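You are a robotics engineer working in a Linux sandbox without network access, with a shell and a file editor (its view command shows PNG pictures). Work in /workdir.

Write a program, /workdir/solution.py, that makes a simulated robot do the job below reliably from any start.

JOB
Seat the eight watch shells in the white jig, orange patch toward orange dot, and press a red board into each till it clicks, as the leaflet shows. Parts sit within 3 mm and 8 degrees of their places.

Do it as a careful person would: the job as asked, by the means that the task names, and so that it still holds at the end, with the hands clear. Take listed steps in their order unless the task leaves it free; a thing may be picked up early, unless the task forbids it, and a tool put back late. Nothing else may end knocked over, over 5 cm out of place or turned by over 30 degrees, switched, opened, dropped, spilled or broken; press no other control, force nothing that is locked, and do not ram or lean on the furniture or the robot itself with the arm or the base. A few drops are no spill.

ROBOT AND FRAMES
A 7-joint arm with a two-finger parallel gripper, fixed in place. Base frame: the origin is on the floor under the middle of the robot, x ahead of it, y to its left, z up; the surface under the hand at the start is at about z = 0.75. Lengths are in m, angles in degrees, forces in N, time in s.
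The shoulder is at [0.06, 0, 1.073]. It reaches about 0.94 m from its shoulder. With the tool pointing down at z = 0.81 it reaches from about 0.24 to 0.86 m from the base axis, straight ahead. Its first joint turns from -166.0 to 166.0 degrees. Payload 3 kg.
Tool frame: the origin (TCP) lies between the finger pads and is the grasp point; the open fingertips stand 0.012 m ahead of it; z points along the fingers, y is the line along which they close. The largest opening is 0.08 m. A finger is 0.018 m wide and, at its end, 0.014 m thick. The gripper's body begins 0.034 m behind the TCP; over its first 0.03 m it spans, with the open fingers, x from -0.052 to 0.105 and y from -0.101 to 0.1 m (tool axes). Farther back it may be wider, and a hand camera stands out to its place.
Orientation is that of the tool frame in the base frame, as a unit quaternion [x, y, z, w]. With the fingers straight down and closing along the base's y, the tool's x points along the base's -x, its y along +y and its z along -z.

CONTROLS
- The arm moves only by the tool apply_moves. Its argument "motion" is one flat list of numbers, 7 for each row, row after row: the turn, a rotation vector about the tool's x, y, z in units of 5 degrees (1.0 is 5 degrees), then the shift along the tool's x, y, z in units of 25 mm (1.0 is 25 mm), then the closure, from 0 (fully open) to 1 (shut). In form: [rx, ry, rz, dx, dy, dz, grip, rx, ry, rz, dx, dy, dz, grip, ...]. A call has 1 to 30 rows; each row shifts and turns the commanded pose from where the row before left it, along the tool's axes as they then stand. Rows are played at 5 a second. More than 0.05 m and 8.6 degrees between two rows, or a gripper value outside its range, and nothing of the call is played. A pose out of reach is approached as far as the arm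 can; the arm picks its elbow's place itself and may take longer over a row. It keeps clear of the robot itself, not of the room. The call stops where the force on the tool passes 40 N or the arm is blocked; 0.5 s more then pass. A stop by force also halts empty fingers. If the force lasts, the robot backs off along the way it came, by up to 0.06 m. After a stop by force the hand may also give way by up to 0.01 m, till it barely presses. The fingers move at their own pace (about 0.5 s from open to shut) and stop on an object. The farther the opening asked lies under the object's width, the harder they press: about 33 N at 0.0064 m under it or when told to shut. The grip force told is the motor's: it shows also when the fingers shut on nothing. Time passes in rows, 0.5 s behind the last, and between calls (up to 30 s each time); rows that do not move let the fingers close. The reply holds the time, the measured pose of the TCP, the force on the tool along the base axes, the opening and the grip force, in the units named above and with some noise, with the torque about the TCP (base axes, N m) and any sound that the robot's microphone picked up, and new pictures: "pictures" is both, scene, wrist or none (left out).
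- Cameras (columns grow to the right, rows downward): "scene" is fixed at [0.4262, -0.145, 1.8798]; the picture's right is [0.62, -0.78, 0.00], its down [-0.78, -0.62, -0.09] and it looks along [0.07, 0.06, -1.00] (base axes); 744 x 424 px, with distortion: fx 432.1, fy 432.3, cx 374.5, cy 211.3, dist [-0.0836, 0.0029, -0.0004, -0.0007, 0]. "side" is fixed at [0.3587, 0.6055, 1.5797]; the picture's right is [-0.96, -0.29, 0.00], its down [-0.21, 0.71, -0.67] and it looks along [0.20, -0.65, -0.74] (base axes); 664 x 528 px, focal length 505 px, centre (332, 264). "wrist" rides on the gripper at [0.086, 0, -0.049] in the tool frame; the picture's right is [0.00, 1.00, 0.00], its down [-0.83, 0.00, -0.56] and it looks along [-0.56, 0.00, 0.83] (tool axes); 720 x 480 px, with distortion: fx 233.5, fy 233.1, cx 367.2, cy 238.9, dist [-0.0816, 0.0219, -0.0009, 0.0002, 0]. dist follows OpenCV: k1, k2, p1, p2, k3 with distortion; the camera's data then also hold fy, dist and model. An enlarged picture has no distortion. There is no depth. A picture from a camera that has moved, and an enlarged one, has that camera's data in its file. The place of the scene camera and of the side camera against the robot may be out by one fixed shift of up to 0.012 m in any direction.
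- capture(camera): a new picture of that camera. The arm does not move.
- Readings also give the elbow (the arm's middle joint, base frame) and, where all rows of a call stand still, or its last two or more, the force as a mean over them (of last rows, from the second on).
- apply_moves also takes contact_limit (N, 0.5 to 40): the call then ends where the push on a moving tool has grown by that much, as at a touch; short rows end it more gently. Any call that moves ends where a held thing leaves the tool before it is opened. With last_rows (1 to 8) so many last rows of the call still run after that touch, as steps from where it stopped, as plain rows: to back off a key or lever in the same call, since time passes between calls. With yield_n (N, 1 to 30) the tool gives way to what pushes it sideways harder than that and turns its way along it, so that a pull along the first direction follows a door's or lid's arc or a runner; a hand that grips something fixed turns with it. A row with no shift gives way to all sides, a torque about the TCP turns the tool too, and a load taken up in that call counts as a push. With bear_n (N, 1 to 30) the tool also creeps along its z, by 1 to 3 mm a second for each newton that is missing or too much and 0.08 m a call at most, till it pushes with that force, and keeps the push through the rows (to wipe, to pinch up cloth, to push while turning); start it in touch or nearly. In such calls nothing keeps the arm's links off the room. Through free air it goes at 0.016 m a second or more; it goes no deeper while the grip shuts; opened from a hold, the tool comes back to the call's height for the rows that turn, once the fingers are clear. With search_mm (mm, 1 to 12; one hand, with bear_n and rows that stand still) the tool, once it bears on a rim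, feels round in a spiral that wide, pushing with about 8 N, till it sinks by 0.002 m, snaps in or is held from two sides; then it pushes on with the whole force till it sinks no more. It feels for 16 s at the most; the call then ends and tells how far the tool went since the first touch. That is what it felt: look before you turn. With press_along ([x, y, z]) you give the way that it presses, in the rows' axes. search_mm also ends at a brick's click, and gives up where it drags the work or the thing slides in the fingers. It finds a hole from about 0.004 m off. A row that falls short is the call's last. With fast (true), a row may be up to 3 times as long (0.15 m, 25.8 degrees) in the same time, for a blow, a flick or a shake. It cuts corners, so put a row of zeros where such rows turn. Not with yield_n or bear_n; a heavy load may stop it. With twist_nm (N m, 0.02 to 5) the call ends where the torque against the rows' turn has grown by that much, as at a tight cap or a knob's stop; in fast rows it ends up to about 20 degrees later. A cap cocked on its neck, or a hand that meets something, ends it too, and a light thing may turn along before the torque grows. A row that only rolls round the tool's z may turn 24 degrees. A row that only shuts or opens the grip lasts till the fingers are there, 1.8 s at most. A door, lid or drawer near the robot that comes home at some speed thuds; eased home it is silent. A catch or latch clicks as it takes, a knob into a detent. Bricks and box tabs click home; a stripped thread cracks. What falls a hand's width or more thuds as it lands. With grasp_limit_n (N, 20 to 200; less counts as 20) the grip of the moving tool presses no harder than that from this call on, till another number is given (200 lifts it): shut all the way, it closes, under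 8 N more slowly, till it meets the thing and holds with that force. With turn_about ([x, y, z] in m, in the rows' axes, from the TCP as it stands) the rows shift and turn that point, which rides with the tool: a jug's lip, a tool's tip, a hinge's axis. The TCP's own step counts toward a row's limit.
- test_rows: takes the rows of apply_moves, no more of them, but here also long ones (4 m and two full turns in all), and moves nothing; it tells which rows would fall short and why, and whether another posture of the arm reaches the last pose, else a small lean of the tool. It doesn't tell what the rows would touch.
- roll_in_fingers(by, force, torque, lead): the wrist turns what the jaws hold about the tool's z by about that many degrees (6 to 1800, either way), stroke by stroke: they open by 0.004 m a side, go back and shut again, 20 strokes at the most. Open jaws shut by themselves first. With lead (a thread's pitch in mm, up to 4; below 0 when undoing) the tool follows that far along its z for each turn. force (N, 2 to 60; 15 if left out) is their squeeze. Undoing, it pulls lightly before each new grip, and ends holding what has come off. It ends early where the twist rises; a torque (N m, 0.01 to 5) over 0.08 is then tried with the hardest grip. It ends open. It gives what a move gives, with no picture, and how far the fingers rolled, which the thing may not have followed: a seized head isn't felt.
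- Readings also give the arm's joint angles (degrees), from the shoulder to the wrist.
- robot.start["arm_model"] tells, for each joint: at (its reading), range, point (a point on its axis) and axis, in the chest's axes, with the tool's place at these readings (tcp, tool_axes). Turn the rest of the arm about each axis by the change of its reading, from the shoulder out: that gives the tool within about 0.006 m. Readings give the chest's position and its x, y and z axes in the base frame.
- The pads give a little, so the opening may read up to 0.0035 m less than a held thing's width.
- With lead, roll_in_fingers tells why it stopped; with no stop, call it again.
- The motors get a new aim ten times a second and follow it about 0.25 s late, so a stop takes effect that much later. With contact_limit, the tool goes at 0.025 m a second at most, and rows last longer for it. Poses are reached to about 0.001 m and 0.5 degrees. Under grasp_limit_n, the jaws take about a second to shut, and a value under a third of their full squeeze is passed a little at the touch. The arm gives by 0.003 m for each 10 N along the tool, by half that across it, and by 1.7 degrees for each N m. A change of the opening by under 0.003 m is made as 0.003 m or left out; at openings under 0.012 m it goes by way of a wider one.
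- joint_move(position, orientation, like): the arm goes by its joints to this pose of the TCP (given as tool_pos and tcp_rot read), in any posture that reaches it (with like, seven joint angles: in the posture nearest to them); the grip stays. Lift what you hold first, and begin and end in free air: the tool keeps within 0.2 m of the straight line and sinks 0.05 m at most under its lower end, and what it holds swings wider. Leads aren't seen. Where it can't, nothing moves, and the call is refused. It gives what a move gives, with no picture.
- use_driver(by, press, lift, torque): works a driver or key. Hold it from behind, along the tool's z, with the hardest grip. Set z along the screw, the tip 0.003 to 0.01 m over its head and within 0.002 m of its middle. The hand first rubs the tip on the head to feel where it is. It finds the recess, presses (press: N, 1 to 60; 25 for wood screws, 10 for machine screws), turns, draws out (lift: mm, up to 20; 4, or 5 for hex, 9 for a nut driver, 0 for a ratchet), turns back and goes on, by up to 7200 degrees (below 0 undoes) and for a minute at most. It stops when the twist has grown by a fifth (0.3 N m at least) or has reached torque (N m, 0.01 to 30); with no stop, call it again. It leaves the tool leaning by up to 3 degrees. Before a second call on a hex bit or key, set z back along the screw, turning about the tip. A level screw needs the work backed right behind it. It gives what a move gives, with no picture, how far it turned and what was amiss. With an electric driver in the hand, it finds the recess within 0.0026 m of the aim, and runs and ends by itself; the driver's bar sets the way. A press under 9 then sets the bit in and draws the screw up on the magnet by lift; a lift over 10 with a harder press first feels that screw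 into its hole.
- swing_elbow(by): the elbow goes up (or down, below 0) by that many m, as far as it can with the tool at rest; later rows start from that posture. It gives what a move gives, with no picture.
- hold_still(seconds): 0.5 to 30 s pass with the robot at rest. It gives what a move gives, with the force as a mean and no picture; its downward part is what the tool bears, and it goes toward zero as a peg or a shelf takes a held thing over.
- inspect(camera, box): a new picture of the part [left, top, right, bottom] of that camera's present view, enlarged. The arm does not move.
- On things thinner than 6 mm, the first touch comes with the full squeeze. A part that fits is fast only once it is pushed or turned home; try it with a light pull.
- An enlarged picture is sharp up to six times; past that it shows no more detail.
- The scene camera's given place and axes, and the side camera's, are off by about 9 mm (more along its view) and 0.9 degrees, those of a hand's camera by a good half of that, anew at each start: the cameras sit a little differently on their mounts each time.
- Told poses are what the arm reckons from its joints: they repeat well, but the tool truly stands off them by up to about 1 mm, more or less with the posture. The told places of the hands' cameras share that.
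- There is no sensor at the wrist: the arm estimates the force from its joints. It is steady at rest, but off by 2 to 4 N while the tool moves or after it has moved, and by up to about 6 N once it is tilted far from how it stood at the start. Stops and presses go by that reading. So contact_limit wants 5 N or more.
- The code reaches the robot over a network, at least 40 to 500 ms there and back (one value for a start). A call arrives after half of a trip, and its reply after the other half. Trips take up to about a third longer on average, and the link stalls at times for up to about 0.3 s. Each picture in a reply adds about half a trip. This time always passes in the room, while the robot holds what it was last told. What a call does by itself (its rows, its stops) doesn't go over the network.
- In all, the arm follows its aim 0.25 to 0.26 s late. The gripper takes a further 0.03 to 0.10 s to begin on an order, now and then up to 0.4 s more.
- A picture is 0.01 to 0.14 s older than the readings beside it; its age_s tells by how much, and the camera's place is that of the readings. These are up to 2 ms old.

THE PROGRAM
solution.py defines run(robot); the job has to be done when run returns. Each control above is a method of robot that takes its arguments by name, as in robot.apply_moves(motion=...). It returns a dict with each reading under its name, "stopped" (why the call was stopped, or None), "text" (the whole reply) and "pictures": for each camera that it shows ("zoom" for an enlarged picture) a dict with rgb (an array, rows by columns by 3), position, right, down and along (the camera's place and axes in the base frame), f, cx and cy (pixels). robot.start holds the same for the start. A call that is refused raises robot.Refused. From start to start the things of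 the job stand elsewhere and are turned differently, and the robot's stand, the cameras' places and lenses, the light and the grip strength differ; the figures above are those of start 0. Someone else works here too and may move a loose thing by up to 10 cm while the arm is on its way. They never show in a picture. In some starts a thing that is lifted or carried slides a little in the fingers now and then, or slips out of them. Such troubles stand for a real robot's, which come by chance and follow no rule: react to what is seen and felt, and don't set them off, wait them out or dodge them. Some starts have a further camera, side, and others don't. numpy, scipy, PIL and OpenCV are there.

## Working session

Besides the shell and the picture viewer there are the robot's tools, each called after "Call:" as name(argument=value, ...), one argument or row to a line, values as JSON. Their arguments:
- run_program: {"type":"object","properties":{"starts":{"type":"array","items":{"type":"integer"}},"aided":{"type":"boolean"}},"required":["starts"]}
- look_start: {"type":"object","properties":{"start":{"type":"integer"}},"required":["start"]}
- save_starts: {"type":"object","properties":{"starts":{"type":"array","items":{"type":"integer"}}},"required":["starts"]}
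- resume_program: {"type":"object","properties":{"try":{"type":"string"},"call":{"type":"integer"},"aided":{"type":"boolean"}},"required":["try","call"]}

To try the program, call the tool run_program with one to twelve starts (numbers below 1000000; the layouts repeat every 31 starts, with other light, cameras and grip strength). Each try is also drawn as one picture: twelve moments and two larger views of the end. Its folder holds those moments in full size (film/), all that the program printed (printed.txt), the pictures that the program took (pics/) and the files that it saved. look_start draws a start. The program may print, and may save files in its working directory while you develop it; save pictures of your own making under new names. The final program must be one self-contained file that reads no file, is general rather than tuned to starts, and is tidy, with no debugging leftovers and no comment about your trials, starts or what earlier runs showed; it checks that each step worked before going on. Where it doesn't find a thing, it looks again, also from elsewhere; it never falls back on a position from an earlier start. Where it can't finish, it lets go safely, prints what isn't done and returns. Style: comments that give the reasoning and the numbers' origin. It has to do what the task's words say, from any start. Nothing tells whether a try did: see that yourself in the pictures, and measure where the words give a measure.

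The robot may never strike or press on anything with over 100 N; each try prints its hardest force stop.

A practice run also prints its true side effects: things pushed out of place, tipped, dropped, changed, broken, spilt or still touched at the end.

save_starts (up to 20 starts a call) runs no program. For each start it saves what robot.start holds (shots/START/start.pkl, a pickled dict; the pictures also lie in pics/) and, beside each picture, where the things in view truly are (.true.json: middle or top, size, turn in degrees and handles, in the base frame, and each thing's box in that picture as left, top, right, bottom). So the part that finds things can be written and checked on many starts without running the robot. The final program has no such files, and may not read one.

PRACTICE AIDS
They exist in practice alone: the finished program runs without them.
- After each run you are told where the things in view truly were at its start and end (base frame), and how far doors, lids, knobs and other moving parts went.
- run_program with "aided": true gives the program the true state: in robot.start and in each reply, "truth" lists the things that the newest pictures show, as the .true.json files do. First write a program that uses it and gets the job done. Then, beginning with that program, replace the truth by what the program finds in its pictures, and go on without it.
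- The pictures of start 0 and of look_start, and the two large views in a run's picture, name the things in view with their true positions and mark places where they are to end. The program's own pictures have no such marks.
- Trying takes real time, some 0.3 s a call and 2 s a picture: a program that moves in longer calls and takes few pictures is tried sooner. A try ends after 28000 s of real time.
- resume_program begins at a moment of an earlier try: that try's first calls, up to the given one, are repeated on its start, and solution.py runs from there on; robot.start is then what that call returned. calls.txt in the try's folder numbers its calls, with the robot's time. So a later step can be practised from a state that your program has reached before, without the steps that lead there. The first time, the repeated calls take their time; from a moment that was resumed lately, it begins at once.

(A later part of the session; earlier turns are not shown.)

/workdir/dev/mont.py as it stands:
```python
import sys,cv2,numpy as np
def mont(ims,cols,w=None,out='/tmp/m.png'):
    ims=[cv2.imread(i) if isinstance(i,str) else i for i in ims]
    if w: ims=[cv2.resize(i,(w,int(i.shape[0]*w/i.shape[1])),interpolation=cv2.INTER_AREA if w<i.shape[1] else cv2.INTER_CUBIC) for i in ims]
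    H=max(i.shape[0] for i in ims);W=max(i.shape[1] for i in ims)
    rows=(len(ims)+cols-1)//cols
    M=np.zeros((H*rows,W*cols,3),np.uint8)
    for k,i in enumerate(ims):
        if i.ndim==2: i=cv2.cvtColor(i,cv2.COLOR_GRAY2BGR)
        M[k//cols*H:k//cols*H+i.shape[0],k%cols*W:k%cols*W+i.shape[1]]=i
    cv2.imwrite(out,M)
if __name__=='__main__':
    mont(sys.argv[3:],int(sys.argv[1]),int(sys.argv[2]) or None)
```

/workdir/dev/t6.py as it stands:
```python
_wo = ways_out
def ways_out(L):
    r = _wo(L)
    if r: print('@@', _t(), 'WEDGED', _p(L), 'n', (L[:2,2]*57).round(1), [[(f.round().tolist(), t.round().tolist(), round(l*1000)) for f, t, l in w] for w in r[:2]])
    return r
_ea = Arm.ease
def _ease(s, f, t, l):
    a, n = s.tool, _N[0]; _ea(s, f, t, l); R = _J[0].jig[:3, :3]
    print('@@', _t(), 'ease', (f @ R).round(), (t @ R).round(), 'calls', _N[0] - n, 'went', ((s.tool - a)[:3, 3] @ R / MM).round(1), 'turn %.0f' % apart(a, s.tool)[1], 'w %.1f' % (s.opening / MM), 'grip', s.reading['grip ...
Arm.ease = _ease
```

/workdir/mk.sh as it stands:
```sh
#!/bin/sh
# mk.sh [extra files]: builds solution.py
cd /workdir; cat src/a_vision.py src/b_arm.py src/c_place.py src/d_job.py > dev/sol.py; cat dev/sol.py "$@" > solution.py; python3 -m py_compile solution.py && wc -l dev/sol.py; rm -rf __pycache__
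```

```bash
cd /workdir && grep -n "" runs/026_start2/log.txt | sed -n '14,60p' | cut -c1-250; sed -n '105,118p' runs/026_start2/readings.txt | cut -c1-200
```

```text
14:@@   78.7 WEDGED [71.3 20.9 -0.1] yaw -113.0 tilt 4.0 n [ 3.1 -2.6] [[([0.0, -18.0, 0.0], [0.0, 0.0, 23.0], 19)], [([18.0, 0.0, 0.0], [0.0, 0.0, 23.0], 20), ([0.0, 0.0, 10.0], [0.0, 22.0, 0.0], 20), ([-9.0, 0.0, 5.0], [0.0, 0.0, 0.0], 6)]]
15:@@  150.5 ease [  0. -18.   0.] [ 0.  0. 23.] calls 44 went [  7.4 -17.5   1.3] turn 22 w 2.8 grip 44.0
16: 152.3 #81    follow stopped=stopped in row 6: the force on the tool changed by as much as was asked; the commanded pose now lies on the row's line, as far along as the tool got heard=None F [3.3, -1.3, -2.3] at [0.6366, -0.0136, 0.7868] j [7.1, 3
17: 152.3 #81    feel left [ -0.1   0.8 -11.2] F [3.3, -1.3, -2.3] stopped in row 6: the force on the tool changed by as much as was asked; the commanded pose now lies on the row's line, as far along as the tool got
18: 157.8 #85    look_again board: [664.4 -14.7 761.8] yaw 178.0 tilt 0.6 share 0.74 | vs guess [-1.6  2.1  1. ] yaw -1.1 tilt 5.3
19: 162.0 #88    look_again board: [664.9 -14.9 761.1] yaw 177.9 tilt 0.9 share 0.78 | vs guess [-0.5  0.2 -0.6] yaw -0.1 tilt 0.3
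20: 166.4 #90    feel left [ 0.2 -0.1 -0.2] F [-1.1, -1.1, -0.9] 
21:@@  168.2 WEDGED [69.   5.1 -1. ] yaw -92.0 tilt 0.9 n [-0.9  0. ] [[([0.0, -18.0, 0.0], [-0.0, -0.0, -14.0], 10)], [([-18.0, -0.0, -0.0], [0.0, 0.0, 2.0], 20), ([0.0, 0.0, 10.0], [0.0, -25.0, 0.0], 20), ([9.0, 0.0, 5.0], [0.0, 0.0, 0.0], 6)]]
22:@@  199.8 ease [ -0. -18.   0.] [  0.   0. -14.] calls 19 went [-1.8 -6.7  1.3] turn 12 w 2.5 grip 44.0
23: 201.9 #112    feel left [-0.8 -1.7  0.5] F [-0.1, -0.3, -2.1] 
24: 203.1 #113    pick held [28.   1.4 25.2] yaw 102.1 tilt 27.6 w 2.5 joints [-3.6, 25.7, 1.2, 126.2, 62.6, 24.9, 34.9]
25: 203.1 #114    look_again board: [656.8 -21.1 797.7] yaw 166.4 tilt 0.7 share 0.69 | vs guess [-0.8 -0.3  0.3] yaw -0.0 tilt 0.7
26: 203.1 #114 set_aside > ASIDE
27: 206.7 #115    follow stopped=stopped in row 13: the held thing left the tool; the commanded pose is now the measured one heard=None F [-0.1, 0.6, -0.1] at [0.613, 0.0168, 0.8341] j [4.3, 23.8, -4.1, 125.1, 25.4, 34.1, 19.4]
28:Trouble stopped in row 13: the held thing left the tool; the commanded pose is now the measured one
29:      ^^^^ at #115
30: 231.6 #126    look_at board near [0.636 0.029 0.772]: [640.4  32.2 768.8] yaw -150.7 tilt 12.0 share 0.82
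31: 231.6 #126    survey SURVEY blue ['[582.1 351.3 750.1] yaw 16.8 tilt 0.0', '[ 698.4 -272.3  750.1] yaw 0.0 tilt 0.0'] leaflet [[0.866, 0.266, 0.75], [0.865, -0.164, 0.75]] parts Counter({'board': 1})
32: 241.3 #129    look_again board: [640.4  31.6 769.2] yaw -150.9 tilt 11.3 share 0.85 | vs guess [0.2 0.5 0.4] yaw -0.2 tilt 1.7
33: 245.6 #131    feel left [-0.1  0.4 -0.3] F [0.9, 0.1, 0.2] 
34: 249.4 #133    feel left [-0.1 -0.1 -0.2] F [0.2, 0.2, -0.7] 
35: 250.6 #134    pick held [27.9  1.9 25.6] yaw 106.0 tilt 38.3 w 2.8 joints [-8.9, 31.3, 0.0, 116.0, 51.2, 57.6, -0.5]
36: 250.6 #135    look_again board: [640.8  32.5 803.3] yaw -150.8 tilt 9.4 share 0.61 | vs guess [-0.9 -0.6  0.3] yaw 0.2 tilt 2.0
37: 250.6 #135 set_aside > ASIDE
38: 261.9 #138    look_again board: [520.2 154.6 780.3] yaw -0.1 tilt 0.7 share 0.59 | vs guess [ 0.2 -0.  -0.1] yaw 0.1 tilt 0.7
39: 266.8 #140    feel left [-0.2 -0.4  0.7] F [-1.4, 1.0, 2.6] 
40: 271.5 #144    look_again board: [519.4 154.4 750.7] yaw -0.3 tilt 0.3 share 0.86 | vs guess [-0.6  0.3 -0.1] yaw -0.1 tilt 0.2
41: 271.5 #144    set_aside [519.4 154.4 750.7] yaw -0.3 tilt 0.3
42:@@ done
43:real 170 cpu 7 troubles 1
105 apply_moves 5 [0.629, -0.0131, 0.7877] [0.719, 0.654, 0.234, -0.038] [17.6, 0.8, -0.5] 0.0028 44.1 [-4.8, 30.8, 3.6, 124.0, 68.6, 21.4, 29.2] None
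106 apply_moves 5 [0.6289, -0.0131, 0.7877] [0.719, 0.654, 0.234, -0.038] [17.4, 0.8, -0.6] 0.0028 44.1 [-4.8, 30.8, 3.6, 124.0, 68.6, 21.4, 29.3] None
107 apply_moves 5 [0.6289, -0.0131, 0.7878] [0.719, 0.654, 0.234, -0.038] [17.3, 1.0, -0.5] 0.0028 43.7 [-4.8, 30.8, 3.6, 124.0, 68.6, 21.4, 29.3] None
108 apply_moves 5 [0.6289, -0.0131, 0.7878] [0.719, 0.654, 0.234, -0.038] [17.4, 0.9, -0.5] 0.0028 44.0 [-4.8, 30.8, 3.6, 124.0, 68.6, 21.4, 29.3] None
109 apply_moves 5 [0.6289, -0.0131, 0.7879] [0.719, 0.654, 0.234, -0.038] [17.2, 0.9, -0.5] 0.0028 43.7 [-4.8, 30.8, 3.6, 124.0, 68.6, 21.4, 29.3] None
110 apply_moves 5 [0.6288, -0.0131, 0.7879] [0.719, 0.654, 0.235, -0.037] [20.3, 0.2, -0.4] 0.0028 44.6 [-4.8, 30.7, 3.7, 124.1, 68.9, 21.2, 29.0] None
111 apply_moves 4 [0.6293, -0.0133, 0.7881] [0.715, 0.657, 0.234, -0.039] [3.3, 0.5, -2.9] 0.0025 44.0 [-4.9, 30.8, 3.6, 123.9, 68.3, 21.7, 29.1] None
112 apply_moves 7 [0.6285, -0.015, 0.8006] [0.715, 0.657, 0.234, -0.04] [-0.1, -0.3, -2.1] 0.0025 44.2 [-4.4, 28.9, 2.7, 124.9, 66.3, 22.7, 31.2] None
113 apply_moves 3 [0.6284, -0.0159, 0.8227] [0.714, 0.659, 0.233, -0.045] [-0.4, -0.2, -2.2] 0.0025 44.0 [-3.6, 25.7, 1.2, 126.2, 62.6, 24.9, 34.9] None
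114 inspect 0 None None None None None None None
115 apply_moves 30 [0.613, 0.0168, 0.8341] [0.343, 0.933, 0.099, -0.04] [-0.1, 0.6, -0.1] 0.0 33.8 [4.3, 23.8, -4.1, 125.1, 25.4, 34.1, 19.4] stopped in row 13: the held thing left the tool; the comma
116 apply_moves 4 [0.6132, 0.0171, 0.8641] [0.344, 0.933, 0.099, -0.04] [-0.1, 1.7, -0.2] 0.0 34.1 [4.9, 20.0, -5.1, 125.5, 23.5, 37.3, 21.5] None
117 apply_moves 3 [0.6132, 0.017, 0.864] [0.344, 0.933, 0.099, -0.04] [0.0, 1.5, 0.0] 0.0801 0.0 [4.9, 20.0, -5.1, 125.5, 23.5, 37.3, 21.5] None
118 apply_moves 17 [0.5094, 0.0048, 1.1222] [0.0, 1.0, 0.0, -0.002] [-0.5, 1.1, 0.8] 0.0801 0.1 [6.2, -19.0, -5.0, 131.2, -1.8, 67.9, 2.1] None
```

```bash
cd /workdir && ./mk.sh dev/debug.py dev/t6.py
```

```text
1460 dev/sol.py
```

Call:
run_program(
  starts=[0,1,2,3,8,12,13,14,15,33,39,36],
)

```text
start 0: the program ran to its end; ended at 947 s after 604 calls; force stops 0; side effects: none; picture: runs/027_start0/film.png
truly, at the start (base frame, m): bare watch shell middle [0.496, 0.304, 0.759], turned -56.0 degrees; bare watch shell middle [0.529, 0.237, 0.759], turned -63.0 degrees; bare watch shell middle [0.546, 0.329, 0.759], turned 106.0 degrees; bare watch shell middle [0.579, 0.263, 0.759], turned -66.0 degrees; bare watch shell middle [0.596, 0.354, 0.759], turned -74.0 degrees; bare watch shell middle [0.629, 0.288, 0.759], turned 120.0 degrees; bare watch shell middle [0.646, 0.379, 0.759], turned -65.0 degrees; bare watch shell middle [0.679, 0.313, 0.759], turned -54.0 degrees; red watch board middle [0.505, -0.211, 0.765], turned -50.0 degrees; red watch board middle [0.659, -0.528, 0.761], turned 76.0 degrees; red watch board middle [0.708, -0.456, 0.766], turned -17.0 degrees; red watch board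 middle [0.58, -0.423, 0.771], turned 114.0 degrees; red watch board middle [0.639, -0.185, 0.775], turned 157.0 degrees; red watch board middle [0.552, -0.523, 0.761], turned 18.0 degrees; red watch board middle [0.739, -0.09, 0.761], turned 39.0 degrees; red watch board middle [0.746, -0.268, 0.763], turned 145.0 degrees
truly, at the end (base frame, m): bare watch shell middle [0.644, -0.011, 0.771], turned -90.0 degrees; bare watch shell middle [0.575, -0.152, 0.771], turned -90.0 degrees; bare watch shell middle [0.646, 0.058, 0.771], turned -90.0 degrees; bare watch shell middle [0.646, -0.082, 0.771], turned -90.0 degrees; bare watch shell middle [0.575, -0.011, 0.771], turned -90.0 degrees; bare watch shell middle [0.645, -0.152, 0.771], turned -90.0 degrees; bare watch shell middle [0.575, -0.082, 0.771], turned -91.0 degrees; bare watch shell middle [0.576, 0.059, 0.771], turned -90.0 degrees; red watch board middle [0.567, -0.019, 0.781], turned -90.0 degrees; red watch board middle [0.637, -0.159, 0.781], turned -89.0 degrees; red watch board middle [0.567, -0.089, 0.781], turned -91.0 degrees; red watch board middle [0.567, -0.159, 0.781], turned -90.0 degrees; red watch board middle [0.568, 0.051, 0.781], turned -90.0 degrees; red watch board middle [0.638, 0.051, 0.781], turned -90.0 degrees; red watch board middle [0.637, -0.019, 0.781], turned -90.0 degrees; red watch board middle [0.638, -0.089, 0.781], turned -90.0 degrees
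All eight shells are seated, and each board has clicked home.
real 730 cpu 26 troubles 1

start 1: the program ran to its end; ended at 923 s after 550 calls; force stops 0; side effects: none; picture: runs/027_start1/film.png
truly, at the start (base frame, m): bare watch shell middle [0.542, 0.483, 0.759], turned -106.0 degrees; bare watch shell middle [0.512, 0.415, 0.759], turned -113.0 degrees; bare watch shell middle [0.593, 0.46, 0.759], turned 56.0 degrees; bare watch shell middle [0.563, 0.392, 0.759], turned -116.0 degrees; bare watch shell middle [0.644, 0.438, 0.759], turned -125.0 degrees; bare watch shell middle [0.614, 0.37, 0.759], turned 70.0 degrees; bare watch shell middle [0.695, 0.415, 0.759], turned -115.0 degrees; bare watch shell middle [0.666, 0.347, 0.759], turned -104.0 degrees; red watch board middle [0.472, -0.222, 0.761], turned 15.0 degrees; red watch board middle [0.84, -0.28, 0.761], turned 73.0 degrees; red watch board middle [0.484, -0.009, 0.761], turned -16.0 degrees; red watch board middle [0.636, -0.15, 0.762], turned 78.0 degrees; red watch board middle [0.75, -0.065, 0.761], turned 47.0 degrees; red watch board middle [0.506, -0.103, 0.766], turned -162.0 degrees; red watch board middle [0.743, -0.387, 0.762], turned -15.0 degrees; red watch board middle [0.529, -0.344, 0.77], turned -132.0 degrees
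truly, at the end (base frame, m): bare watch shell middle [0.576, -0.052, 0.771], turned -90.0 degrees; bare watch shell middle [0.576, 0.088, 0.771], turned -90.0 degrees; bare watch shell middle [0.575, 0.018, 0.771], turned -90.0 degrees; bare watch shell middle [0.576, 0.158, 0.771], turned -90.0 degrees; bare watch shell middle [0.645, 0.158, 0.771], turned -91.0 degrees; bare watch shell middle [0.646, -0.053, 0.771], turned -90.0 degrees; bare watch shell middle [0.646, 0.088, 0.771], turned -90.0 degrees; bare watch shell middle [0.646, 0.018, 0.771], turned -90.0 degrees; red watch board middle [0.638, 0.151, 0.781], turned -90.0 degrees; red watch board middle [0.568, -0.059, 0.781], turned -90.0 degrees; red watch board middle [0.568, 0.15, 0.781], turned -90.0 degrees; red watch board middle [0.638, 0.01, 0.781], turned -90.0 degrees; red watch board middle [0.638, 0.08, 0.781], turned -90.0 degrees; red watch board middle [0.568, 0.08, 0.781], turned -89.0 degrees; red watch board middle [0.567, 0.01, 0.781], turned -90.0 degrees; red watch board middle [0.638, -0.06, 0.781], turned -90.0 degrees
All eight shells are seated, and each board has clicked home.
real 696 cpu 24 troubles 0

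start 2: the program ran to its end; ended at 1576 s after 944 calls; force stops 0; side effects: none; picture: runs/027_start2/film.png
truly, at the start (base frame, m): bare watch shell middle [0.492, 0.37, 0.759], turned -68.0 degrees; bare watch shell middle [0.511, 0.299, 0.759], turned -75.0 degrees; bare watch shell middle [0.546, 0.384, 0.759], turned 94.0 degrees; bare watch shell middle [0.566, 0.313, 0.759], turned -77.0 degrees; bare watch shell middle [0.601, 0.399, 0.759], turned -86.0 degrees; bare watch shell middle [0.62, 0.328, 0.759], turned 109.0 degrees; bare watch shell middle [0.655, 0.413, 0.759], turned -77.0 degrees; bare watch shell middle [0.674, 0.342, 0.759], turned -65.0 degrees; red watch board middle [0.807, -0.421, 0.761], turned 76.0 degrees; red watch board middle [0.529, -0.073, 0.761], turned -155.0 degrees; red watch board middle [0.643, -0.136, 0.762], turned -37.0 degrees; red watch board middle [0.728, -0.165, 0.763], turned -32.0 degrees; red watch board middle [0.558, 0.033, 0.767], turned 30.0 degrees; red watch board middle [0.52, -0.235, 0.761], turned 53.0 degrees; red watch board middle [0.697, -0.328, 0.765], turned -21.0 degrees; red watch board middle [0.676, -0.008, 0.773], turned 157.0 degrees
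truly, at the end (base frame, m): bare watch shell middle [0.626, 0.088, 0.771], turned -90.0 degrees; bare watch shell middle [0.695, -0.051, 0.771], turned -90.0 degrees; bare watch shell middle [0.625, 0.158, 0.771], turned -90.0 degrees; bare watch shell middle [0.696, 0.159, 0.771], turned -90.0 degrees; bare watch shell middle [0.625, 0.019, 0.771], turned -90.0 degrees; bare watch shell middle [0.696, 0.018, 0.771], turned -90.0 degrees; bare watch shell middle [0.625, -0.051, 0.771], turned -90.0 degrees; bare watch shell middle [0.694, 0.087, 0.771], turned -90.0 degrees; red watch board middle [0.618, 0.081, 0.781], turned -90.0 degrees; red watch board middle [0.618, 0.15, 0.781], turned -90.0 degrees; red watch board middle [0.687, 0.08, 0.781], turned -89.0 degrees; red watch board middle [0.618, -0.059, 0.781], turned -90.0 degrees; red watch board middle [0.688, 0.011, 0.781], turned -90.0 degrees; red watch board middle [0.687, -0.059, 0.781], turned -90.0 degrees; red watch board middle [0.617, 0.011, 0.781], turned -90.0 degrees; red watch board middle [0.688, 0.151, 0.781], turned -90.0 degrees
All eight shells are seated, and each board has clicked home.
real 1190 cpu 57 troubles 7

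start 3: the program ran to its end; ended at 1058 s after 628 calls; force stops 0; side effects: none; picture: runs/027_start3/film.png
truly, at the start (base frame, m): bare watch shell middle [0.206, 0.678, 0.759], turned -28.0 degrees; bare watch shell middle [0.266, 0.635, 0.759], turned -35.0 degrees; bare watch shell middle [0.238, 0.724, 0.759], turned 133.0 degrees; bare watch shell middle [0.298, 0.68, 0.759], turned -38.0 degrees; bare watch shell middle [0.271, 0.769, 0.759], turned -47.0 degrees; bare watch shell middle [0.331, 0.726, 0.759], turned 148.0 degrees; bare watch shell middle [0.304, 0.814, 0.759], turned -37.0 degrees; bare watch shell middle [0.364, 0.771, 0.759], turned -26.0 degrees; red watch board middle [0.604, 0.549, 0.761], turned 104.0 degrees; red watch board middle [0.714, 0.053, 0.762], turned -97.0 degrees; red watch board middle [0.91, 0.215, 0.773], turned -101.0 degrees; red watch board middle [0.626, 0.473, 0.774], turned 145.0 degrees; red watch board middle [0.593, 0.276, 0.761], turned -166.0 degrees; red watch board middle [0.665, 0.115, 0.762], turned 127.0 degrees; red watch board middle [0.629, 0.361, 0.773], turned -179.0 degrees; red watch board middle [0.794, 0.298, 0.765], turned 13.0 degrees
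truly, at the end (base frame, m): bare watch shell middle [0.436, 0.519, 0.771], turned -45.0 degrees; bare watch shell middle [0.535, 0.519, 0.771], turned -45.0 degrees; bare watch shell middle [0.635, 0.419, 0.771], turned -45.0 degrees; bare watch shell middle [0.585, 0.469, 0.771], turned -45.0 degrees; bare watch shell middle [0.487, 0.469, 0.771], turned -45.0 degrees; bare watch shell middle [0.486, 0.568, 0.771], turned -45.0 degrees; bare watch shell middle [0.585, 0.37, 0.771], turned -45.0 degrees; bare watch shell middle [0.534, 0.419, 0.771], turned -45.0 degrees; red watch board middle [0.436, 0.508, 0.781], turned -45.0 degrees; red watch board middle [0.535, 0.508, 0.781], turned -45.0 degrees; red watch board middle [0.534, 0.408, 0.781], turned -46.0 degrees; red watch board middle [0.585, 0.458, 0.781], turned -45.0 degrees; red watch board middle [0.487, 0.458, 0.781], turned -45.0 degrees; red watch board middle [0.635, 0.409, 0.781], turned -45.0 degrees; red watch board middle [0.486, 0.558, 0.781], turned -45.0 degrees; red watch board middle [0.585, 0.359, 0.781], turned -45.0 degrees
All eight shells are seated, and each board has clicked home.
real 807 cpu 22 troubles 0

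start 8: the program ran to its end; ended at 1286 s after 809 calls; force stops 0; side effects: none; picture: runs/027_start8/film.png
truly, at the start (base frame, m): bare watch shell middle [0.55, 0.358, 0.759], turned -81.0 degrees; bare watch shell middle [0.553, 0.284, 0.759], turned -88.0 degrees; bare watch shell middle [0.606, 0.36, 0.759], turned 81.0 degrees; bare watch shell middle [0.609, 0.286, 0.759], turned -90.0 degrees; bare watch shell middle [0.662, 0.362, 0.759], turned -99.0 degrees; bare watch shell middle [0.665, 0.288, 0.759], turned 96.0 degrees; bare watch shell middle [0.718, 0.364, 0.759], turned -89.0 degrees; bare watch shell middle [0.721, 0.29, 0.759], turned -78.0 degrees; red watch board middle [0.693, -0.094, 0.772], turned 7.0 degrees; red watch board middle [0.727, -0.163, 0.761], turned -106.0 degrees; red watch board middle [0.636, -0.02, 0.774], turned -4.0 degrees; red watch board middle [0.639, -0.25, 0.773], turned 154.0 degrees; red watch board middle [0.698, -0.406, 0.762], turned 105.0 degrees; red watch board middle [0.893, -0.271, 0.761], turned 153.0 degrees; red watch board middle [0.543, -0.135, 0.761], turned 38.0 degrees; red watch board middle [0.781, -0.035, 0.761], turned -91.0 degrees
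truly, at the end (base frame, m): bare watch shell middle [0.695, -0.052, 0.771], turned -91.0 degrees; bare watch shell middle [0.626, 0.158, 0.771], turned -90.0 degrees; bare watch shell middle [0.696, 0.088, 0.771], turned -90.0 degrees; bare watch shell middle [0.625, 0.088, 0.771], turned -90.0 degrees; bare watch shell middle [0.625, 0.017, 0.771], turned -90.0 degrees; bare watch shell middle [0.695, 0.158, 0.771], turned -90.0 degrees; bare watch shell middle [0.626, -0.052, 0.771], turned -90.0 degrees; bare watch shell middle [0.696, 0.017, 0.771], turned -90.0 degrees; red watch board middle [0.688, 0.01, 0.781], turned -90.0 degrees; red watch board middle [0.688, 0.151, 0.781], turned -90.0 degrees; red watch board middle [0.687, -0.06, 0.781], turned -90.0 degrees; red watch board middle [0.618, 0.081, 0.781], turned -90.0 degrees; red watch board middle [0.618, 0.01, 0.781], turned -89.0 degrees; red watch board middle [0.618, -0.059, 0.781], turned -91.0 degrees; red watch board middle [0.618, 0.151, 0.781], turned -90.0 degrees; red watch board middle [0.688, 0.08, 0.781], turned -90.0 degrees
All eight shells are seated, and each board has clicked home.
real 992 cpu 42 troubles 4

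start 12: the program ran to its end; ended at 1648 s after 1002 calls; force stops 0; side effects: none; picture: runs/027_start12/film.png
truly, at the start (base frame, m): bare watch shell middle [0.454, 0.31, 0.759], turned -86.0 degrees; bare watch shell middle [0.449, 0.236, 0.759], turned -93.0 degrees; bare watch shell middle [0.51, 0.306, 0.759], turned 76.0 degrees; bare watch shell middle [0.505, 0.232, 0.759], turned -96.0 degrees; bare watch shell middle [0.566, 0.303, 0.759], turned -104.0 degrees; bare watch shell middle [0.561, 0.229, 0.759], turned 90.0 degrees; bare watch shell middle [0.622, 0.299, 0.759], turned -95.0 degrees; bare watch shell middle [0.617, 0.226, 0.759], turned -84.0 degrees; red watch board middle [0.482, -0.362, 0.761], turned -91.0 degrees; red watch board middle [0.586, -0.11, 0.773], turned -169.0 degrees; red watch board middle [0.45, -0.058, 0.761], turned -41.0 degrees; red watch board middle [0.739, -0.496, 0.761], turned 3.0 degrees; red watch board middle [0.639, -0.499, 0.762], turned -23.0 degrees; red watch board middle [0.854, -0.324, 0.761], turned -171.0 degrees; red watch board middle [0.828, -0.389, 0.761], turned 75.0 degrees; red watch board middle [0.696, -0.337, 0.773], turned 123.0 degrees
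truly, at the end (base frame, m): bare watch shell middle [0.575, -0.012, 0.771], turned -90.0 degrees; bare watch shell middle [0.449, 0.236, 0.759], turned -93.0 degrees; bare watch shell middle [0.645, 0.057, 0.771], turned -90.0 degrees; bare watch shell middle [0.505, 0.232, 0.759], turned -96.0 degrees; bare watch shell middle [0.644, -0.012, 0.771], turned -90.0 degrees; bare watch shell middle [0.646, -0.082, 0.771], turned -90.0 degrees; bare watch shell middle [0.576, 0.057, 0.771], turned -90.0 degrees; bare watch shell middle [0.646, -0.153, 0.771], turned -90.0 degrees; red watch board middle [0.637, 0.05, 0.781], turned -90.0 degrees; red watch board middle [0.584, -0.108, 0.773], turned 174.0 degrees; red watch board middle [0.637, -0.019, 0.781], turned -90.0 degrees; red watch board middle [0.568, -0.02, 0.781], turned -90.0 degrees; red watch board middle [0.568, 0.05, 0.781], turned -90.0 degrees; red watch board middle [0.638, -0.16, 0.781], turned -90.0 degrees; red watch board middle [0.828, -0.389, 0.761], turned 75.0 degrees; red watch board middle [0.638, -0.09, 0.781], turned -90.0 degrees
Not done: shell in nest 7, shell in nest 8, board in nest 7, board in nest 8
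real 1258 cpu 39 troubles 3

start 13: the program ran to its end; ended at 1063 s after 661 calls; force stops 0; side effects: none; picture: runs/027_start13/film.png
truly, at the start (base frame, m): bare watch shell middle [0.577, 0.545, 0.759], turned -78.0 degrees; bare watch shell middle [0.582, 0.471, 0.759], turned -85.0 degrees; bare watch shell middle [0.632, 0.549, 0.759], turned 84.0 degrees; bare watch shell middle [0.638, 0.475, 0.759], turned -88.0 degrees; bare watch shell middle [0.688, 0.554, 0.759], turned -96.0 degrees; bare watch shell middle [0.694, 0.48, 0.759], turned 98.0 degrees; bare watch shell middle [0.744, 0.558, 0.759], turned -87.0 degrees; bare watch shell middle [0.75, 0.484, 0.759], turned -76.0 degrees; red watch board middle [0.521, -0.039, 0.761], turned -145.0 degrees; red watch board middle [0.667, -0.334, 0.762], turned 78.0 degrees; red watch board middle [0.493, -0.183, 0.765], turned -110.0 degrees; red watch board middle [0.772, 0.099, 0.761], turned -89.0 degrees; red watch board middle [0.713, -0.236, 0.767], turned 134.0 degrees; red watch board middle [0.628, -0.012, 0.766], turned 111.0 degrees; red watch board middle [0.876, -0.182, 0.761], turned -56.0 degrees; red watch board middle [0.505, -0.263, 0.765], turned 74.0 degrees
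truly, at the end (base frame, m): bare watch shell middle [0.695, 0.118, 0.771], turned -90.0 degrees; bare watch shell middle [0.696, 0.188, 0.771], turned -90.0 degrees; bare watch shell middle [0.695, 0.048, 0.771], turned -90.0 degrees; bare watch shell middle [0.695, 0.257, 0.771], turned -90.0 degrees; bare watch shell middle [0.625, 0.188, 0.771], turned -90.0 degrees; bare watch shell middle [0.625, 0.258, 0.771], turned -90.0 degrees; bare watch shell middle [0.625, 0.049, 0.771], turned -90.0 degrees; bare watch shell middle [0.626, 0.118, 0.771], turned -90.0 degrees; red watch board middle [0.687, 0.11, 0.781], turned -90.0 degrees; red watch board middle [0.618, 0.251, 0.781], turned -91.0 degrees; red watch board middle [0.688, 0.181, 0.781], turned -90.0 degrees; red watch board middle [0.687, 0.25, 0.781], turned -90.0 degrees; red watch board middle [0.617, 0.18, 0.781], turned -90.0 degrees; red watch board middle [0.618, 0.11, 0.781], turned -90.0 degrees; red watch board middle [0.617, 0.041, 0.781], turned -90.0 degrees; red watch board middle [0.688, 0.04, 0.781], turned -90.0 degrees
All eight shells are seated, and each board has clicked home.
real 817 cpu 30 troubles 1

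start 14: the program ran to its end; ended at 967 s after 611 calls; force stops 0; side effects: none; picture: runs/027_start14/film.png
truly, at the start (base frame, m): bare watch shell middle [0.467, 0.243, 0.759], turned -57.0 degrees; bare watch shell middle [0.499, 0.176, 0.759], turned -64.0 degrees; bare watch shell middle [0.518, 0.267, 0.759], turned 105.0 degrees; bare watch shell middle [0.55, 0.2, 0.759], turned -67.0 degrees; bare watch shell middle [0.568, 0.291, 0.759], turned -75.0 degrees; bare watch shell middle [0.6, 0.224, 0.759], turned 119.0 degrees; bare watch shell middle [0.619, 0.315, 0.759], turned -66.0 degrees; bare watch shell middle [0.651, 0.249, 0.759], turned -55.0 degrees; red watch board middle [0.53, -0.515, 0.761], turned 0.0 degrees; red watch board middle [0.547, -0.09, 0.774], turned 95.0 degrees; red watch board middle [0.505, -0.192, 0.761], turned 62.0 degrees; red watch board middle [0.671, -0.353, 0.769], turned -138.0 degrees; red watch board middle [0.703, -0.084, 0.766], turned 106.0 degrees; red watch board middle [0.536, -0.443, 0.77], turned 151.0 degrees; red watch board middle [0.446, -0.393, 0.761], turned -6.0 degrees; red watch board middle [0.669, -0.432, 0.77], turned 88.0 degrees
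truly, at the end (base frame, m): bare watch shell middle [0.576, -0.152, 0.771], turned -90.0 degrees; bare watch shell middle [0.576, -0.082, 0.771], turned -90.0 degrees; bare watch shell middle [0.575, 0.058, 0.771], turned -89.0 degrees; bare watch shell middle [0.646, -0.152, 0.771], turned -90.0 degrees; bare watch shell middle [0.646, 0.057, 0.771], turned -90.0 degrees; bare watch shell middle [0.646, -0.083, 0.771], turned -90.0 degrees; bare watch shell middle [0.576, -0.012, 0.771], turned -90.0 degrees; bare watch shell middle [0.645, -0.013, 0.771], turned -90.0 degrees; red watch board middle [0.637, -0.02, 0.781], turned -90.0 degrees; red watch board middle [0.638, 0.05, 0.781], turned -90.0 degrees; red watch board middle [0.568, 0.05, 0.781], turned -91.0 degrees; red watch board middle [0.568, -0.089, 0.781], turned -90.0 degrees; red watch board middle [0.638, -0.16, 0.781], turned -90.0 degrees; red watch board middle [0.568, -0.16, 0.781], turned -90.0 degrees; red watch board middle [0.638, -0.09, 0.781], turned -90.0 degrees; red watch board middle [0.568, -0.02, 0.781], turned -90.0 degrees
All eight shells are seated, and each board has clicked home.
real 743 cpu 34 troubles 1

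start 15: the program ran to its end; ended at 1090 s after 581 calls; force stops 0; side effects: none; picture: runs/027_start15/film.png
truly, at the start (base frame, m): bare watch shell middle [0.516, 0.505, 0.759], turned -87.0 degrees; bare watch shell middle [0.511, 0.431, 0.759], turned -94.0 degrees; bare watch shell middle [0.572, 0.501, 0.759], turned 75.0 degrees; bare watch shell middle [0.566, 0.427, 0.759], turned -96.0 degrees; bare watch shell middle [0.627, 0.497, 0.759], turned -105.0 degrees; bare watch shell middle [0.622, 0.423, 0.759], turned 90.0 degrees; bare watch shell middle [0.683, 0.493, 0.759], turned -96.0 degrees; bare watch shell middle [0.678, 0.419, 0.759], turned -84.0 degrees; red watch board middle [0.549, -0.347, 0.761], turned 22.0 degrees; red watch board middle [0.784, -0.364, 0.761], turned 133.0 degrees; red watch board middle [0.495, 0.053, 0.761], turned -25.0 degrees; red watch board middle [0.466, -0.112, 0.761], turned -100.0 degrees; red watch board middle [0.478, -0.249, 0.761], turned 78.0 degrees; red watch board middle [0.835, -0.163, 0.761], turned -1.0 degrees; red watch board middle [0.649, -0.092, 0.761], turned 99.0 degrees; red watch board middle [0.667, -0.316, 0.765], turned 40.0 degrees
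truly, at the end (base frame, m): bare watch shell middle [0.646, 0.138, 0.771], turned -90.0 degrees; bare watch shell middle [0.576, 0.209, 0.771], turned -90.0 degrees; bare watch shell middle [0.645, 0.208, 0.771], turned -90.0 degrees; bare watch shell middle [0.576, 0.139, 0.771], turned -90.0 degrees; bare watch shell middle [0.575, 0.068, 0.771], turned -90.0 degrees; bare watch shell middle [0.646, 0.069, 0.771], turned -90.0 degrees; bare watch shell middle [0.576, -0.003, 0.771], turned -90.0 degrees; bare watch shell middle [0.646, -0.002, 0.771], turned -90.0 degrees; red watch board middle [0.638, 0.13, 0.781], turned -90.0 degrees; red watch board middle [0.638, -0.009, 0.781], turned -90.0 degrees; red watch board middle [0.567, 0.06, 0.781], turned -90.0 degrees; red watch board middle [0.637, 0.201, 0.781], turned -90.0 degrees; red watch board middle [0.568, 0.201, 0.781], turned -90.0 degrees; red watch board middle [0.835, -0.163, 0.761], turned -1.0 degrees; red watch board middle [0.638, 0.061, 0.781], turned -90.0 degrees; red watch board middle [0.568, 0.131, 0.781], turned -91.0 degrees
Not done: board in nest 8
real 792 cpu 34 troubles 7

start 33: the program ran to its end; ended at 968 s after 622 calls; force stops 1, the hardest at 40 N; side effects: none; picture: runs/027_start33/film.png
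truly, at the start (base frame, m): bare watch shell middle [0.492, 0.37, 0.759], turned -68.0 degrees; bare watch shell middle [0.511, 0.299, 0.759], turned -75.0 degrees; bare watch shell middle [0.546, 0.384, 0.759], turned 94.0 degrees; bare watch shell middle [0.566, 0.313, 0.759], turned -77.0 degrees; bare watch shell middle [0.601, 0.399, 0.759], turned -86.0 degrees; bare watch shell middle [0.62, 0.328, 0.759], turned 109.0 degrees; bare watch shell middle [0.655, 0.413, 0.759], turned -77.0 degrees; bare watch shell middle [0.674, 0.342, 0.759], turned -65.0 degrees; red watch board middle [0.807, -0.421, 0.761], turned 76.0 degrees; red watch board middle [0.529, -0.073, 0.761], turned -155.0 degrees; red watch board middle [0.643, -0.136, 0.762], turned -37.0 degrees; red watch board middle [0.728, -0.165, 0.763], turned -32.0 degrees; red watch board middle [0.558, 0.033, 0.767], turned 30.0 degrees; red watch board middle [0.52, -0.235, 0.761], turned 53.0 degrees; red watch board middle [0.697, -0.328, 0.765], turned -21.0 degrees; red watch board middle [0.676, -0.008, 0.773], turned 157.0 degrees
truly, at the end (base frame, m): bare watch shell middle [0.625, 0.088, 0.771], turned -90.0 degrees; bare watch shell middle [0.694, -0.052, 0.771], turned -90.0 degrees; bare watch shell middle [0.625, 0.158, 0.771], turned -91.0 degrees; bare watch shell middle [0.695, 0.159, 0.771], turned -90.0 degrees; bare watch shell middle [0.626, 0.018, 0.771], turned -90.0 degrees; bare watch shell middle [0.694, 0.018, 0.771], turned -90.0 degrees; bare watch shell middle [0.625, -0.053, 0.771], turned -90.0 degrees; bare watch shell middle [0.695, 0.088, 0.771], turned -90.0 degrees; red watch board middle [0.617, 0.081, 0.781], turned -91.0 degrees; red watch board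 middle [0.617, 0.15, 0.781], turned -90.0 degrees; red watch board middle [0.687, 0.011, 0.781], turned -90.0 degrees; red watch board middle [0.617, -0.06, 0.781], turned -90.0 degrees; red watch board middle [0.687, 0.081, 0.781], turned -90.0 degrees; red watch board middle [0.687, -0.059, 0.781], turned -90.0 degrees; red watch board middle [0.618, 0.011, 0.781], turned -90.0 degrees; red watch board middle [0.688, 0.151, 0.781], turned -91.0 degrees
All eight shells are seated, and each board has clicked home.
real 743 cpu 20 troubles 0

start 39: the program ran to its end; ended at 1185 s after 732 calls; force stops 0; side effects: none; picture: runs/027_start39/film.png
truly, at the start (base frame, m): bare watch shell middle [0.55, 0.358, 0.759], turned -81.0 degrees; bare watch shell middle [0.553, 0.284, 0.759], turned -88.0 degrees; bare watch shell middle [0.606, 0.36, 0.759], turned 81.0 degrees; bare watch shell middle [0.609, 0.286, 0.759], turned -90.0 degrees; bare watch shell middle [0.662, 0.362, 0.759], turned -99.0 degrees; bare watch shell middle [0.665, 0.288, 0.759], turned 96.0 degrees; bare watch shell middle [0.718, 0.364, 0.759], turned -89.0 degrees; bare watch shell middle [0.721, 0.29, 0.759], turned -78.0 degrees; red watch board middle [0.693, -0.094, 0.772], turned 7.0 degrees; red watch board middle [0.727, -0.163, 0.761], turned -106.0 degrees; red watch board middle [0.636, -0.02, 0.774], turned -4.0 degrees; red watch board middle [0.639, -0.25, 0.773], turned 154.0 degrees; red watch board middle [0.698, -0.406, 0.762], turned 105.0 degrees; red watch board middle [0.893, -0.271, 0.761], turned 153.0 degrees; red watch board middle [0.543, -0.135, 0.761], turned 38.0 degrees; red watch board middle [0.781, -0.035, 0.761], turned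 -91.0 degrees
truly, at the end (base frame, m): bare watch shell middle [0.695, 0.089, 0.771], turned -90.0 degrees; bare watch shell middle [0.695, -0.052, 0.771], turned -90.0 degrees; bare watch shell middle [0.694, 0.158, 0.771], turned -90.0 degrees; bare watch shell middle [0.696, 0.018, 0.771], turned -90.0 degrees; bare watch shell middle [0.625, 0.019, 0.771], turned -90.0 degrees; bare watch shell middle [0.626, 0.158, 0.771], turned -90.0 degrees; bare watch shell middle [0.625, -0.052, 0.771], turned -90.0 degrees; bare watch shell middle [0.626, 0.088, 0.771], turned -90.0 degrees; red watch board middle [0.688, 0.081, 0.781], turned -90.0 degrees; red watch board middle [0.688, -0.059, 0.781], turned -90.0 degrees; red watch board middle [0.688, 0.01, 0.781], turned -90.0 degrees; red watch board middle [0.618, 0.08, 0.781], turned -90.0 degrees; red watch board middle [0.618, 0.011, 0.781], turned -90.0 degrees; red watch board middle [0.617, -0.059, 0.781], turned -90.0 degrees; red watch board middle [0.618, 0.15, 0.781], turned -90.0 degrees; red watch board middle [0.687, 0.151, 0.781], turned -90.0 degrees
All eight shells are seated, and each board has clicked home.
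real 922 cpu 42 troubles 3

start 36: the program ran to its end; ended at 1185 s after 645 calls; force stops 0; side effects: none; picture: runs/027_start36/film.png
truly, at the start (base frame, m): bare watch shell middle [0.643, 0.394, 0.759], turned -84.0 degrees; bare watch shell middle [0.641, 0.32, 0.759], turned -91.0 degrees; bare watch shell middle [0.699, 0.393, 0.759], turned 78.0 degrees; bare watch shell middle [0.697, 0.319, 0.759], turned -94.0 degrees; bare watch shell middle [0.755, 0.391, 0.759], turned -103.0 degrees; bare watch shell middle [0.753, 0.317, 0.759], turned 92.0 degrees; bare watch shell middle [0.811, 0.389, 0.759], turned -93.0 degrees; bare watch shell middle [0.809, 0.315, 0.759], turned -82.0 degrees; red watch board middle [0.611, -0.168, 0.767], turned -105.0 degrees; red watch board middle [0.528, -0.423, 0.762], turned -136.0 degrees; red watch board middle [0.502, 0.004, 0.761], turned 112.0 degrees; red watch board middle [0.66, -0.466, 0.763], turned -87.0 degrees; red watch board middle [0.674, -0.324, 0.767], turned 130.0 degrees; red watch board middle [0.702, -0.103, 0.765], turned 57.0 degrees; red watch board middle [0.84, -0.438, 0.761], turned 158.0 degrees; red watch board middle [0.746, -0.235, 0.762], turned 108.0 degrees
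truly, at the end (base frame, m): bare watch shell middle [0.645, 0.038, 0.771], turned -90.0 degrees; bare watch shell middle [0.576, 0.108, 0.771], turned -90.0 degrees; bare watch shell middle [0.645, 0.107, 0.771], turned -90.0 degrees; bare watch shell middle [0.646, -0.102, 0.771], turned -90.0 degrees; bare watch shell middle [0.575, 0.038, 0.771], turned -90.0 degrees; bare watch shell middle [0.646, -0.032, 0.771], turned -90.0 degrees; bare watch shell middle [0.575, -0.102, 0.771], turned -90.0 degrees; bare watch shell middle [0.575, -0.032, 0.771], turned -90.0 degrees; red watch board middle [0.638, 0.031, 0.781], turned -90.0 degrees; red watch board middle [0.638, 0.1, 0.781], turned -90.0 degrees; red watch board middle [0.568, 0.101, 0.781], turned -90.0 degrees; red watch board middle [0.567, -0.039, 0.781], turned -90.0 degrees; red watch board middle [0.638, -0.109, 0.781], turned -90.0 degrees; red watch board middle [0.638, -0.04, 0.781], turned -90.0 degrees; red watch board middle [0.567, -0.109, 0.781], turned -90.0 degrees; red watch board middle [0.568, 0.031, 0.781], turned -90.0 degrees
All eight shells are seated, and each board has clicked home.
real 896 cpu 25 troubles 0
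```

```bash
cd /workdir && cp -r src src_027 && for s in 0 2 8 12 13 14 15 39 33; do echo == $s; grep -A1 -E "^(Trouble|While)" runs/027_start$s/log.txt | grep -v '^--' | paste - - | sed 's/the commanded pose is now the measured one//' | cut -c1-170; done; grep -h "stopped=" runs/027_start33/log.txt | grep -v "as much as\|stopped=None" | cut -c1-330
```

```text
== 0
Trouble: the fingers didn't get hold of the board.	      ^^^^ at #112
== 2
Trouble: the board doesn't go in as it is held.	      ^^^^ at #396
Trouble: the board doesn't go in as it is held.	      ^^^^ at #513
Trouble: stopped in row 3: the held thing left the tool; .	      ^^^^ at #550
Trouble: the board is no longer where it was.	      ^^^^ at #580
Trouble: the board doesn't go in as it is held.	      ^^^^ at #616
Trouble: the board doesn't go in as it is held.	      ^^^^ at #663
Trouble: the board doesn't go in as it is held.	      ^^^^ at #812
== 8
Trouble: stopped in row 15: the held thing left the tool; .	      ^^^^ at #249
Trouble: stopped in row 3: the held thing left the tool; .	      ^^^^ at #431
Trouble: stopped in row 6: the held thing left the tool; .	      ^^^^ at #494
Trouble: the board doesn't go in as it is held.	      ^^^^ at #692
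== 12
Trouble: the board at [ 0.59 -0.12  0.76] is stuck.	      ^^^^ at #486
Trouble: stopped in row 5: the held thing left the tool; .	      ^^^^ at #701
Trouble: the board doesn't go in as it is held.	      ^^^^ at #753
== 13
Trouble: the board doesn't go in as it is held.	      ^^^^ at #588
== 14
Trouble: the fingers didn't get hold of the board.	      ^^^^ at #130
== 15
Trouble: the board is no longer where it was.	      ^^^^ at #271
Trouble: no grip reaches the board at [ 0.83 -0.15  0.75].	      ^^^^ at #506
Trouble: no grip reaches the board at [ 0.83 -0.15  0.75].	      ^^^^ at #516
Trouble: no grip reaches the board at [ 0.83 -0.15  0.75].	      ^^^^ at #529
Trouble: no grip reaches the board at [ 0.83 -0.15  0.75].	      ^^^^ at #540
Trouble: no grip reaches the board at [ 0.83 -0.16  0.75].	      ^^^^ at #552
Trouble: no grip reaches the board at [ 0.83 -0.15  0.75].	      ^^^^ at #564
== 39
Trouble: the board doesn't go in as it is held.	      ^^^^ at #194
Trouble: the board doesn't go in as it is held.	      ^^^^ at #447
While freeing the hand: stopped in row 26: the held thing left the tool; .	      ^^^^ at #450
== 33
 764.6 #483    follow stopped=stopped in row 7: the force on the tool passed its limit at 40 N (the readings are from after the stop); the commanded pose is now the measured one heard=None F [1.3, 0.4, -0.3] at [0.6246, 0.1292, 0.7984] j [2.6, 37.6, 7.0, 105.4, 13.3, 55.3, -8.7]
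```

```bash
cd /workdir && grep -E "#(49[0-9]|50[0-9]|51[0-6]) " runs/027_start15/log.txt | cut -c1-230 | tail -22; echo; grep -E "#(47[5-9]|48[0-6]) " runs/027_start33/log.txt | cut -c1-230; sed -n '476,486p' runs/027_start33/readings.txt | cut -c1-190
```

```text
 889.8 #490    look_again board: [575.8  68.1 771.9] yaw -89.7 tilt 0.3 share 0.83 | vs guess [0.6 0.3 0.2] yaw 0.1 tilt 0.3
 895.4 #494    look_again board: [575.5  68.2 771.1] yaw -89.9 tilt 0.2 share 0.91 | vs guess [-0.1 -0.3 -0.8] yaw -0.2 tilt 0.3
 895.4 #494    note IN NEST 6 board [-0.1  0.2  5. ] yaw 0.1 tilt 0.2
 900.2 #497    look_again board: [575.7  67.9 771.5] yaw -90.0 tilt 0.2 share 0.81 | vs guess [0.2 0.3 0.4] yaw -0.1 tilt 0.2
 910.1 #505    follow stopped=None heard=snap F [-6.8, 1.8, 22.6] at [0.5764, 0.068, 0.7846] j [5.2, 26.7, 2.0, 131.8, -2.9, 21.5, 9.6]
 912.5 #506 fill > ======== board 7
 914.2 #507 fill > ======== board 7
 937.7 #516    look_at board near [ 0.826 -0.155  0.756]: [ 828.3 -154.9  750.7] yaw -1.3 tilt 0.2 share 0.83
 937.7 #516    survey SURVEY blue ['[596.1 456.5 750.1] yaw 177.6 tilt 0.0', '[ 649.3 -223.4  750.1] yaw 0.1 tilt 0.0'] leaflet [[0.808, 0.283, 0.75], [0.81, -0.147, 0.75]] parts Counter({'shell': 8, 'board': 8})

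 752.7 #475    feel left [-0.2 -0.7  0.2] F [-0.9, 0.0, -1.1] 
 753.9 #476    pick held [28.1  1.1 24.8] yaw 100.5 tilt 22.7 w 2.7 joints [-13.1, 18.7, -1.9, 138.2, 43.7, 35.0, 2.9]
 753.9 #477    look_again board: [539.7 -76.2 784.3] yaw -155.1 tilt 0.6 share 0.84 | vs guess [-1.2 -0.1 -0.3] yaw -0.3 tilt 1.1
 759.1 #479    look_again shell: [624.  159.3 766.8] yaw -90.3 tilt 0.5 share 0.99 | vs guess [-0.1  0.3  0.8] yaw -0.1 tilt 0.8
 759.1 #479    find_seat vs nest [ 0.2 -0.3  5.3] yaw -0.3 tilt 0.0[2.6, 36.1, 6.9, 99.6, 12.6, 63.1, -7.2]
 760.9 #481    look_again board: [623.7 158.3 785.8] yaw -90.1 tilt 0.4 share 0.80 | vs guess [ 0.3 -0.2  0.2] yaw 0.2 tilt 0.4
 764.6 #483    follow stopped=stopped in row 7: the force on the tool passed its limit at 40 N (the readings are from after the stop); the commanded pose is now the measured one heard=None F [1.3, 0.4, -0.3] at [0.6246, 0.1292, 0.
 764.6 #483    feel left [-0.6 -0.4  2. ] F [1.3, 0.4, -0.3] stopped in row 7: the force on the tool passed its limit at 40 N (the readings are from after the stop); the commanded pose is now the measured one
 764.6 #484    look_again board: [625.1 157.3 779.4] yaw -90.1 tilt 0.4 share 0.79 | vs guess [1.4 1.7 5.5] yaw 0.3 tilt 0.3
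 766.0 #486    look_again board: [624.7 159.7 784.6] yaw -90.3 tilt 0.4 share 0.79 | vs guess [-0.   0.3 -0.4] yaw -0.2 tilt 0.1
476 apply_moves 3 [0.5136, -0.0899, 0.8093] [0.464, 0.863, 0.185, -0.076] [-0.2, -0.5, -1.1] 0.0027 20.5 [-13.1, 18.7, -1.9, 138.2, 43.7, 35.0, 2.9] None
477 inspect 0 None None None None None None None
478 apply_moves 22 [0.6469, 0.1337, 0.846] [-0.073, 0.976, 0.122, -0.164] [0.6, 0.4, -0.4] 0.0027 21.1 [2.6, 36.1, 6.9, 99.6, 12.6, 63.1, -7.2] None
479 inspect 0 None None None None None None None
480 apply_moves 5 [0.6253, 0.1288, 0.8102] [-0.072, 0.976, 0.122, -0.163] [1.7, 0.8, 1.0] 0.0027 21.9 [2.4, 36.6, 7.0, 105.0, 13.2, 57.3, -8.7] None
481 inspect 0 None None None None None None None
482 apply_moves 5 [0.625, 0.1293, 0.803] [-0.069, 0.977, 0.121, -0.159] [0.4, -0.3, 1.0] 0.0027 21.4 [2.5, 37.1, 7.0, 105.4, 13.3, 55.7, -8.6] None
483 apply_moves 7 [0.6246, 0.1292, 0.7984] [-0.069, 0.977, 0.121, -0.159] [1.3, 0.4, -0.3] 0.0029 21.9 [2.6, 37.6, 7.0, 105.4, 13.3, 55.3, -8.7] stopped in row 7: the force on the tool passe
484 inspect 0 None None None None None None None
485 apply_moves 2 [0.6239, 0.1316, 0.804] [-0.069, 0.977, 0.121, -0.159] [0.6, -0.4, -0.9] 0.0029 21.7 [2.7, 36.9, 7.1, 105.6, 13.3, 55.7, -8.4] None
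486 inspect 0 None None None None None None None
```

```bash
cd /workdir && ls runs/027_start15/ runs/027_start15/film | head -40; cat dev/pc.py; cat dev/gs.py
```

```text
runs/027_start15/:
calls.txt
film
film.png
log.txt
map1.png
map2.png
map3.png
map4.png
map5.png
map6.png
map7.png
pics
printed.txt
readings.txt
solution.py
survey1.pkl
survey2.pkl
survey3.pkl
survey4.pkl
survey5.pkl
survey6.pkl
survey7.pkl

runs/027_start15/film:
00_0s.png
01_36s.png
02_78s.png
03_122s.png
04_182s.png
05_258s.png
06_334s.png
07_466s.png
08_641s.png
09_797s.png
10_932s.png
11_1090s.png
import sys,glob; sys.path.insert(0,'/workdir/dev')
from mont import mont
def pics(run):
    "call number -> picture file"
    fs=sorted([f for f in glob.glob(run+'/pics/*.png') if not f.split('/')[-1].startswith('000_')],key=lambda f:int(f.split('/')[-1].split('_')[0]))
    cs=[int(l.split()[0]) for l in open(run+'/calls.txt') if l.split()[-1] in('inspect','capture')]
    cs=cs[len(cs)-len(fs):]
    return dict(zip(cs,fs))
def R(n):
    n,_,s=str(n).partition('.')
    return glob.glob('/workdir/runs/%03d_start%s'%(int(n),s or '*'))[0]
if __name__=='__main__':
    L=[]
    for a in sys.argv[1:]:
        if '.' in a: P=pics(R(a))
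        else: L.append(P[max(c for c in P if c<=int(a))])
    mont(L,min(3,len(L)),560)
import re,sys,glob
for f in sorted(glob.glob('runs/%03d_*/log.txt'%int(sys.argv[1]))):
    L=open(f).read().split('\n'); out=[]
    for i,l in enumerate(L):
        if ' pick held' in l and 'look_again board' in L[i+1]:
            w=float(re.search(r' w ([\d.]+)',l)[1]); p=float(re.search(r'tilt ([\d.]+)',l)[1]); m=re.search(r'vs guess.*yaw (\S+) tilt (\S+)',L[i+1])
            j=max(k for k in range(i) if 'look_again board' in L[k]); t=re.search(r'tilt (\S+)',L[j])
            out.append('%s%.1f/p%d/t%d:%s'%('F' if w<8 else 'E',w,p,float(t[1]) if t else -1,'%d,%d'%(float(m[1]),float(m[2])) if m else 'None'))
    sn=[round(float(re.search(r'F \[\S+ \S+ (\S+)\]',l)[1])) for l in L if 'heard=snap' in l]
    print(f.split('/')[1],' '.join(out),'snapF',sn)
```

```bash
cd /workdir && python3 dev/pc.py 27.15 510 512 514 516 27.33 481 484
```

```text
(no output)
```

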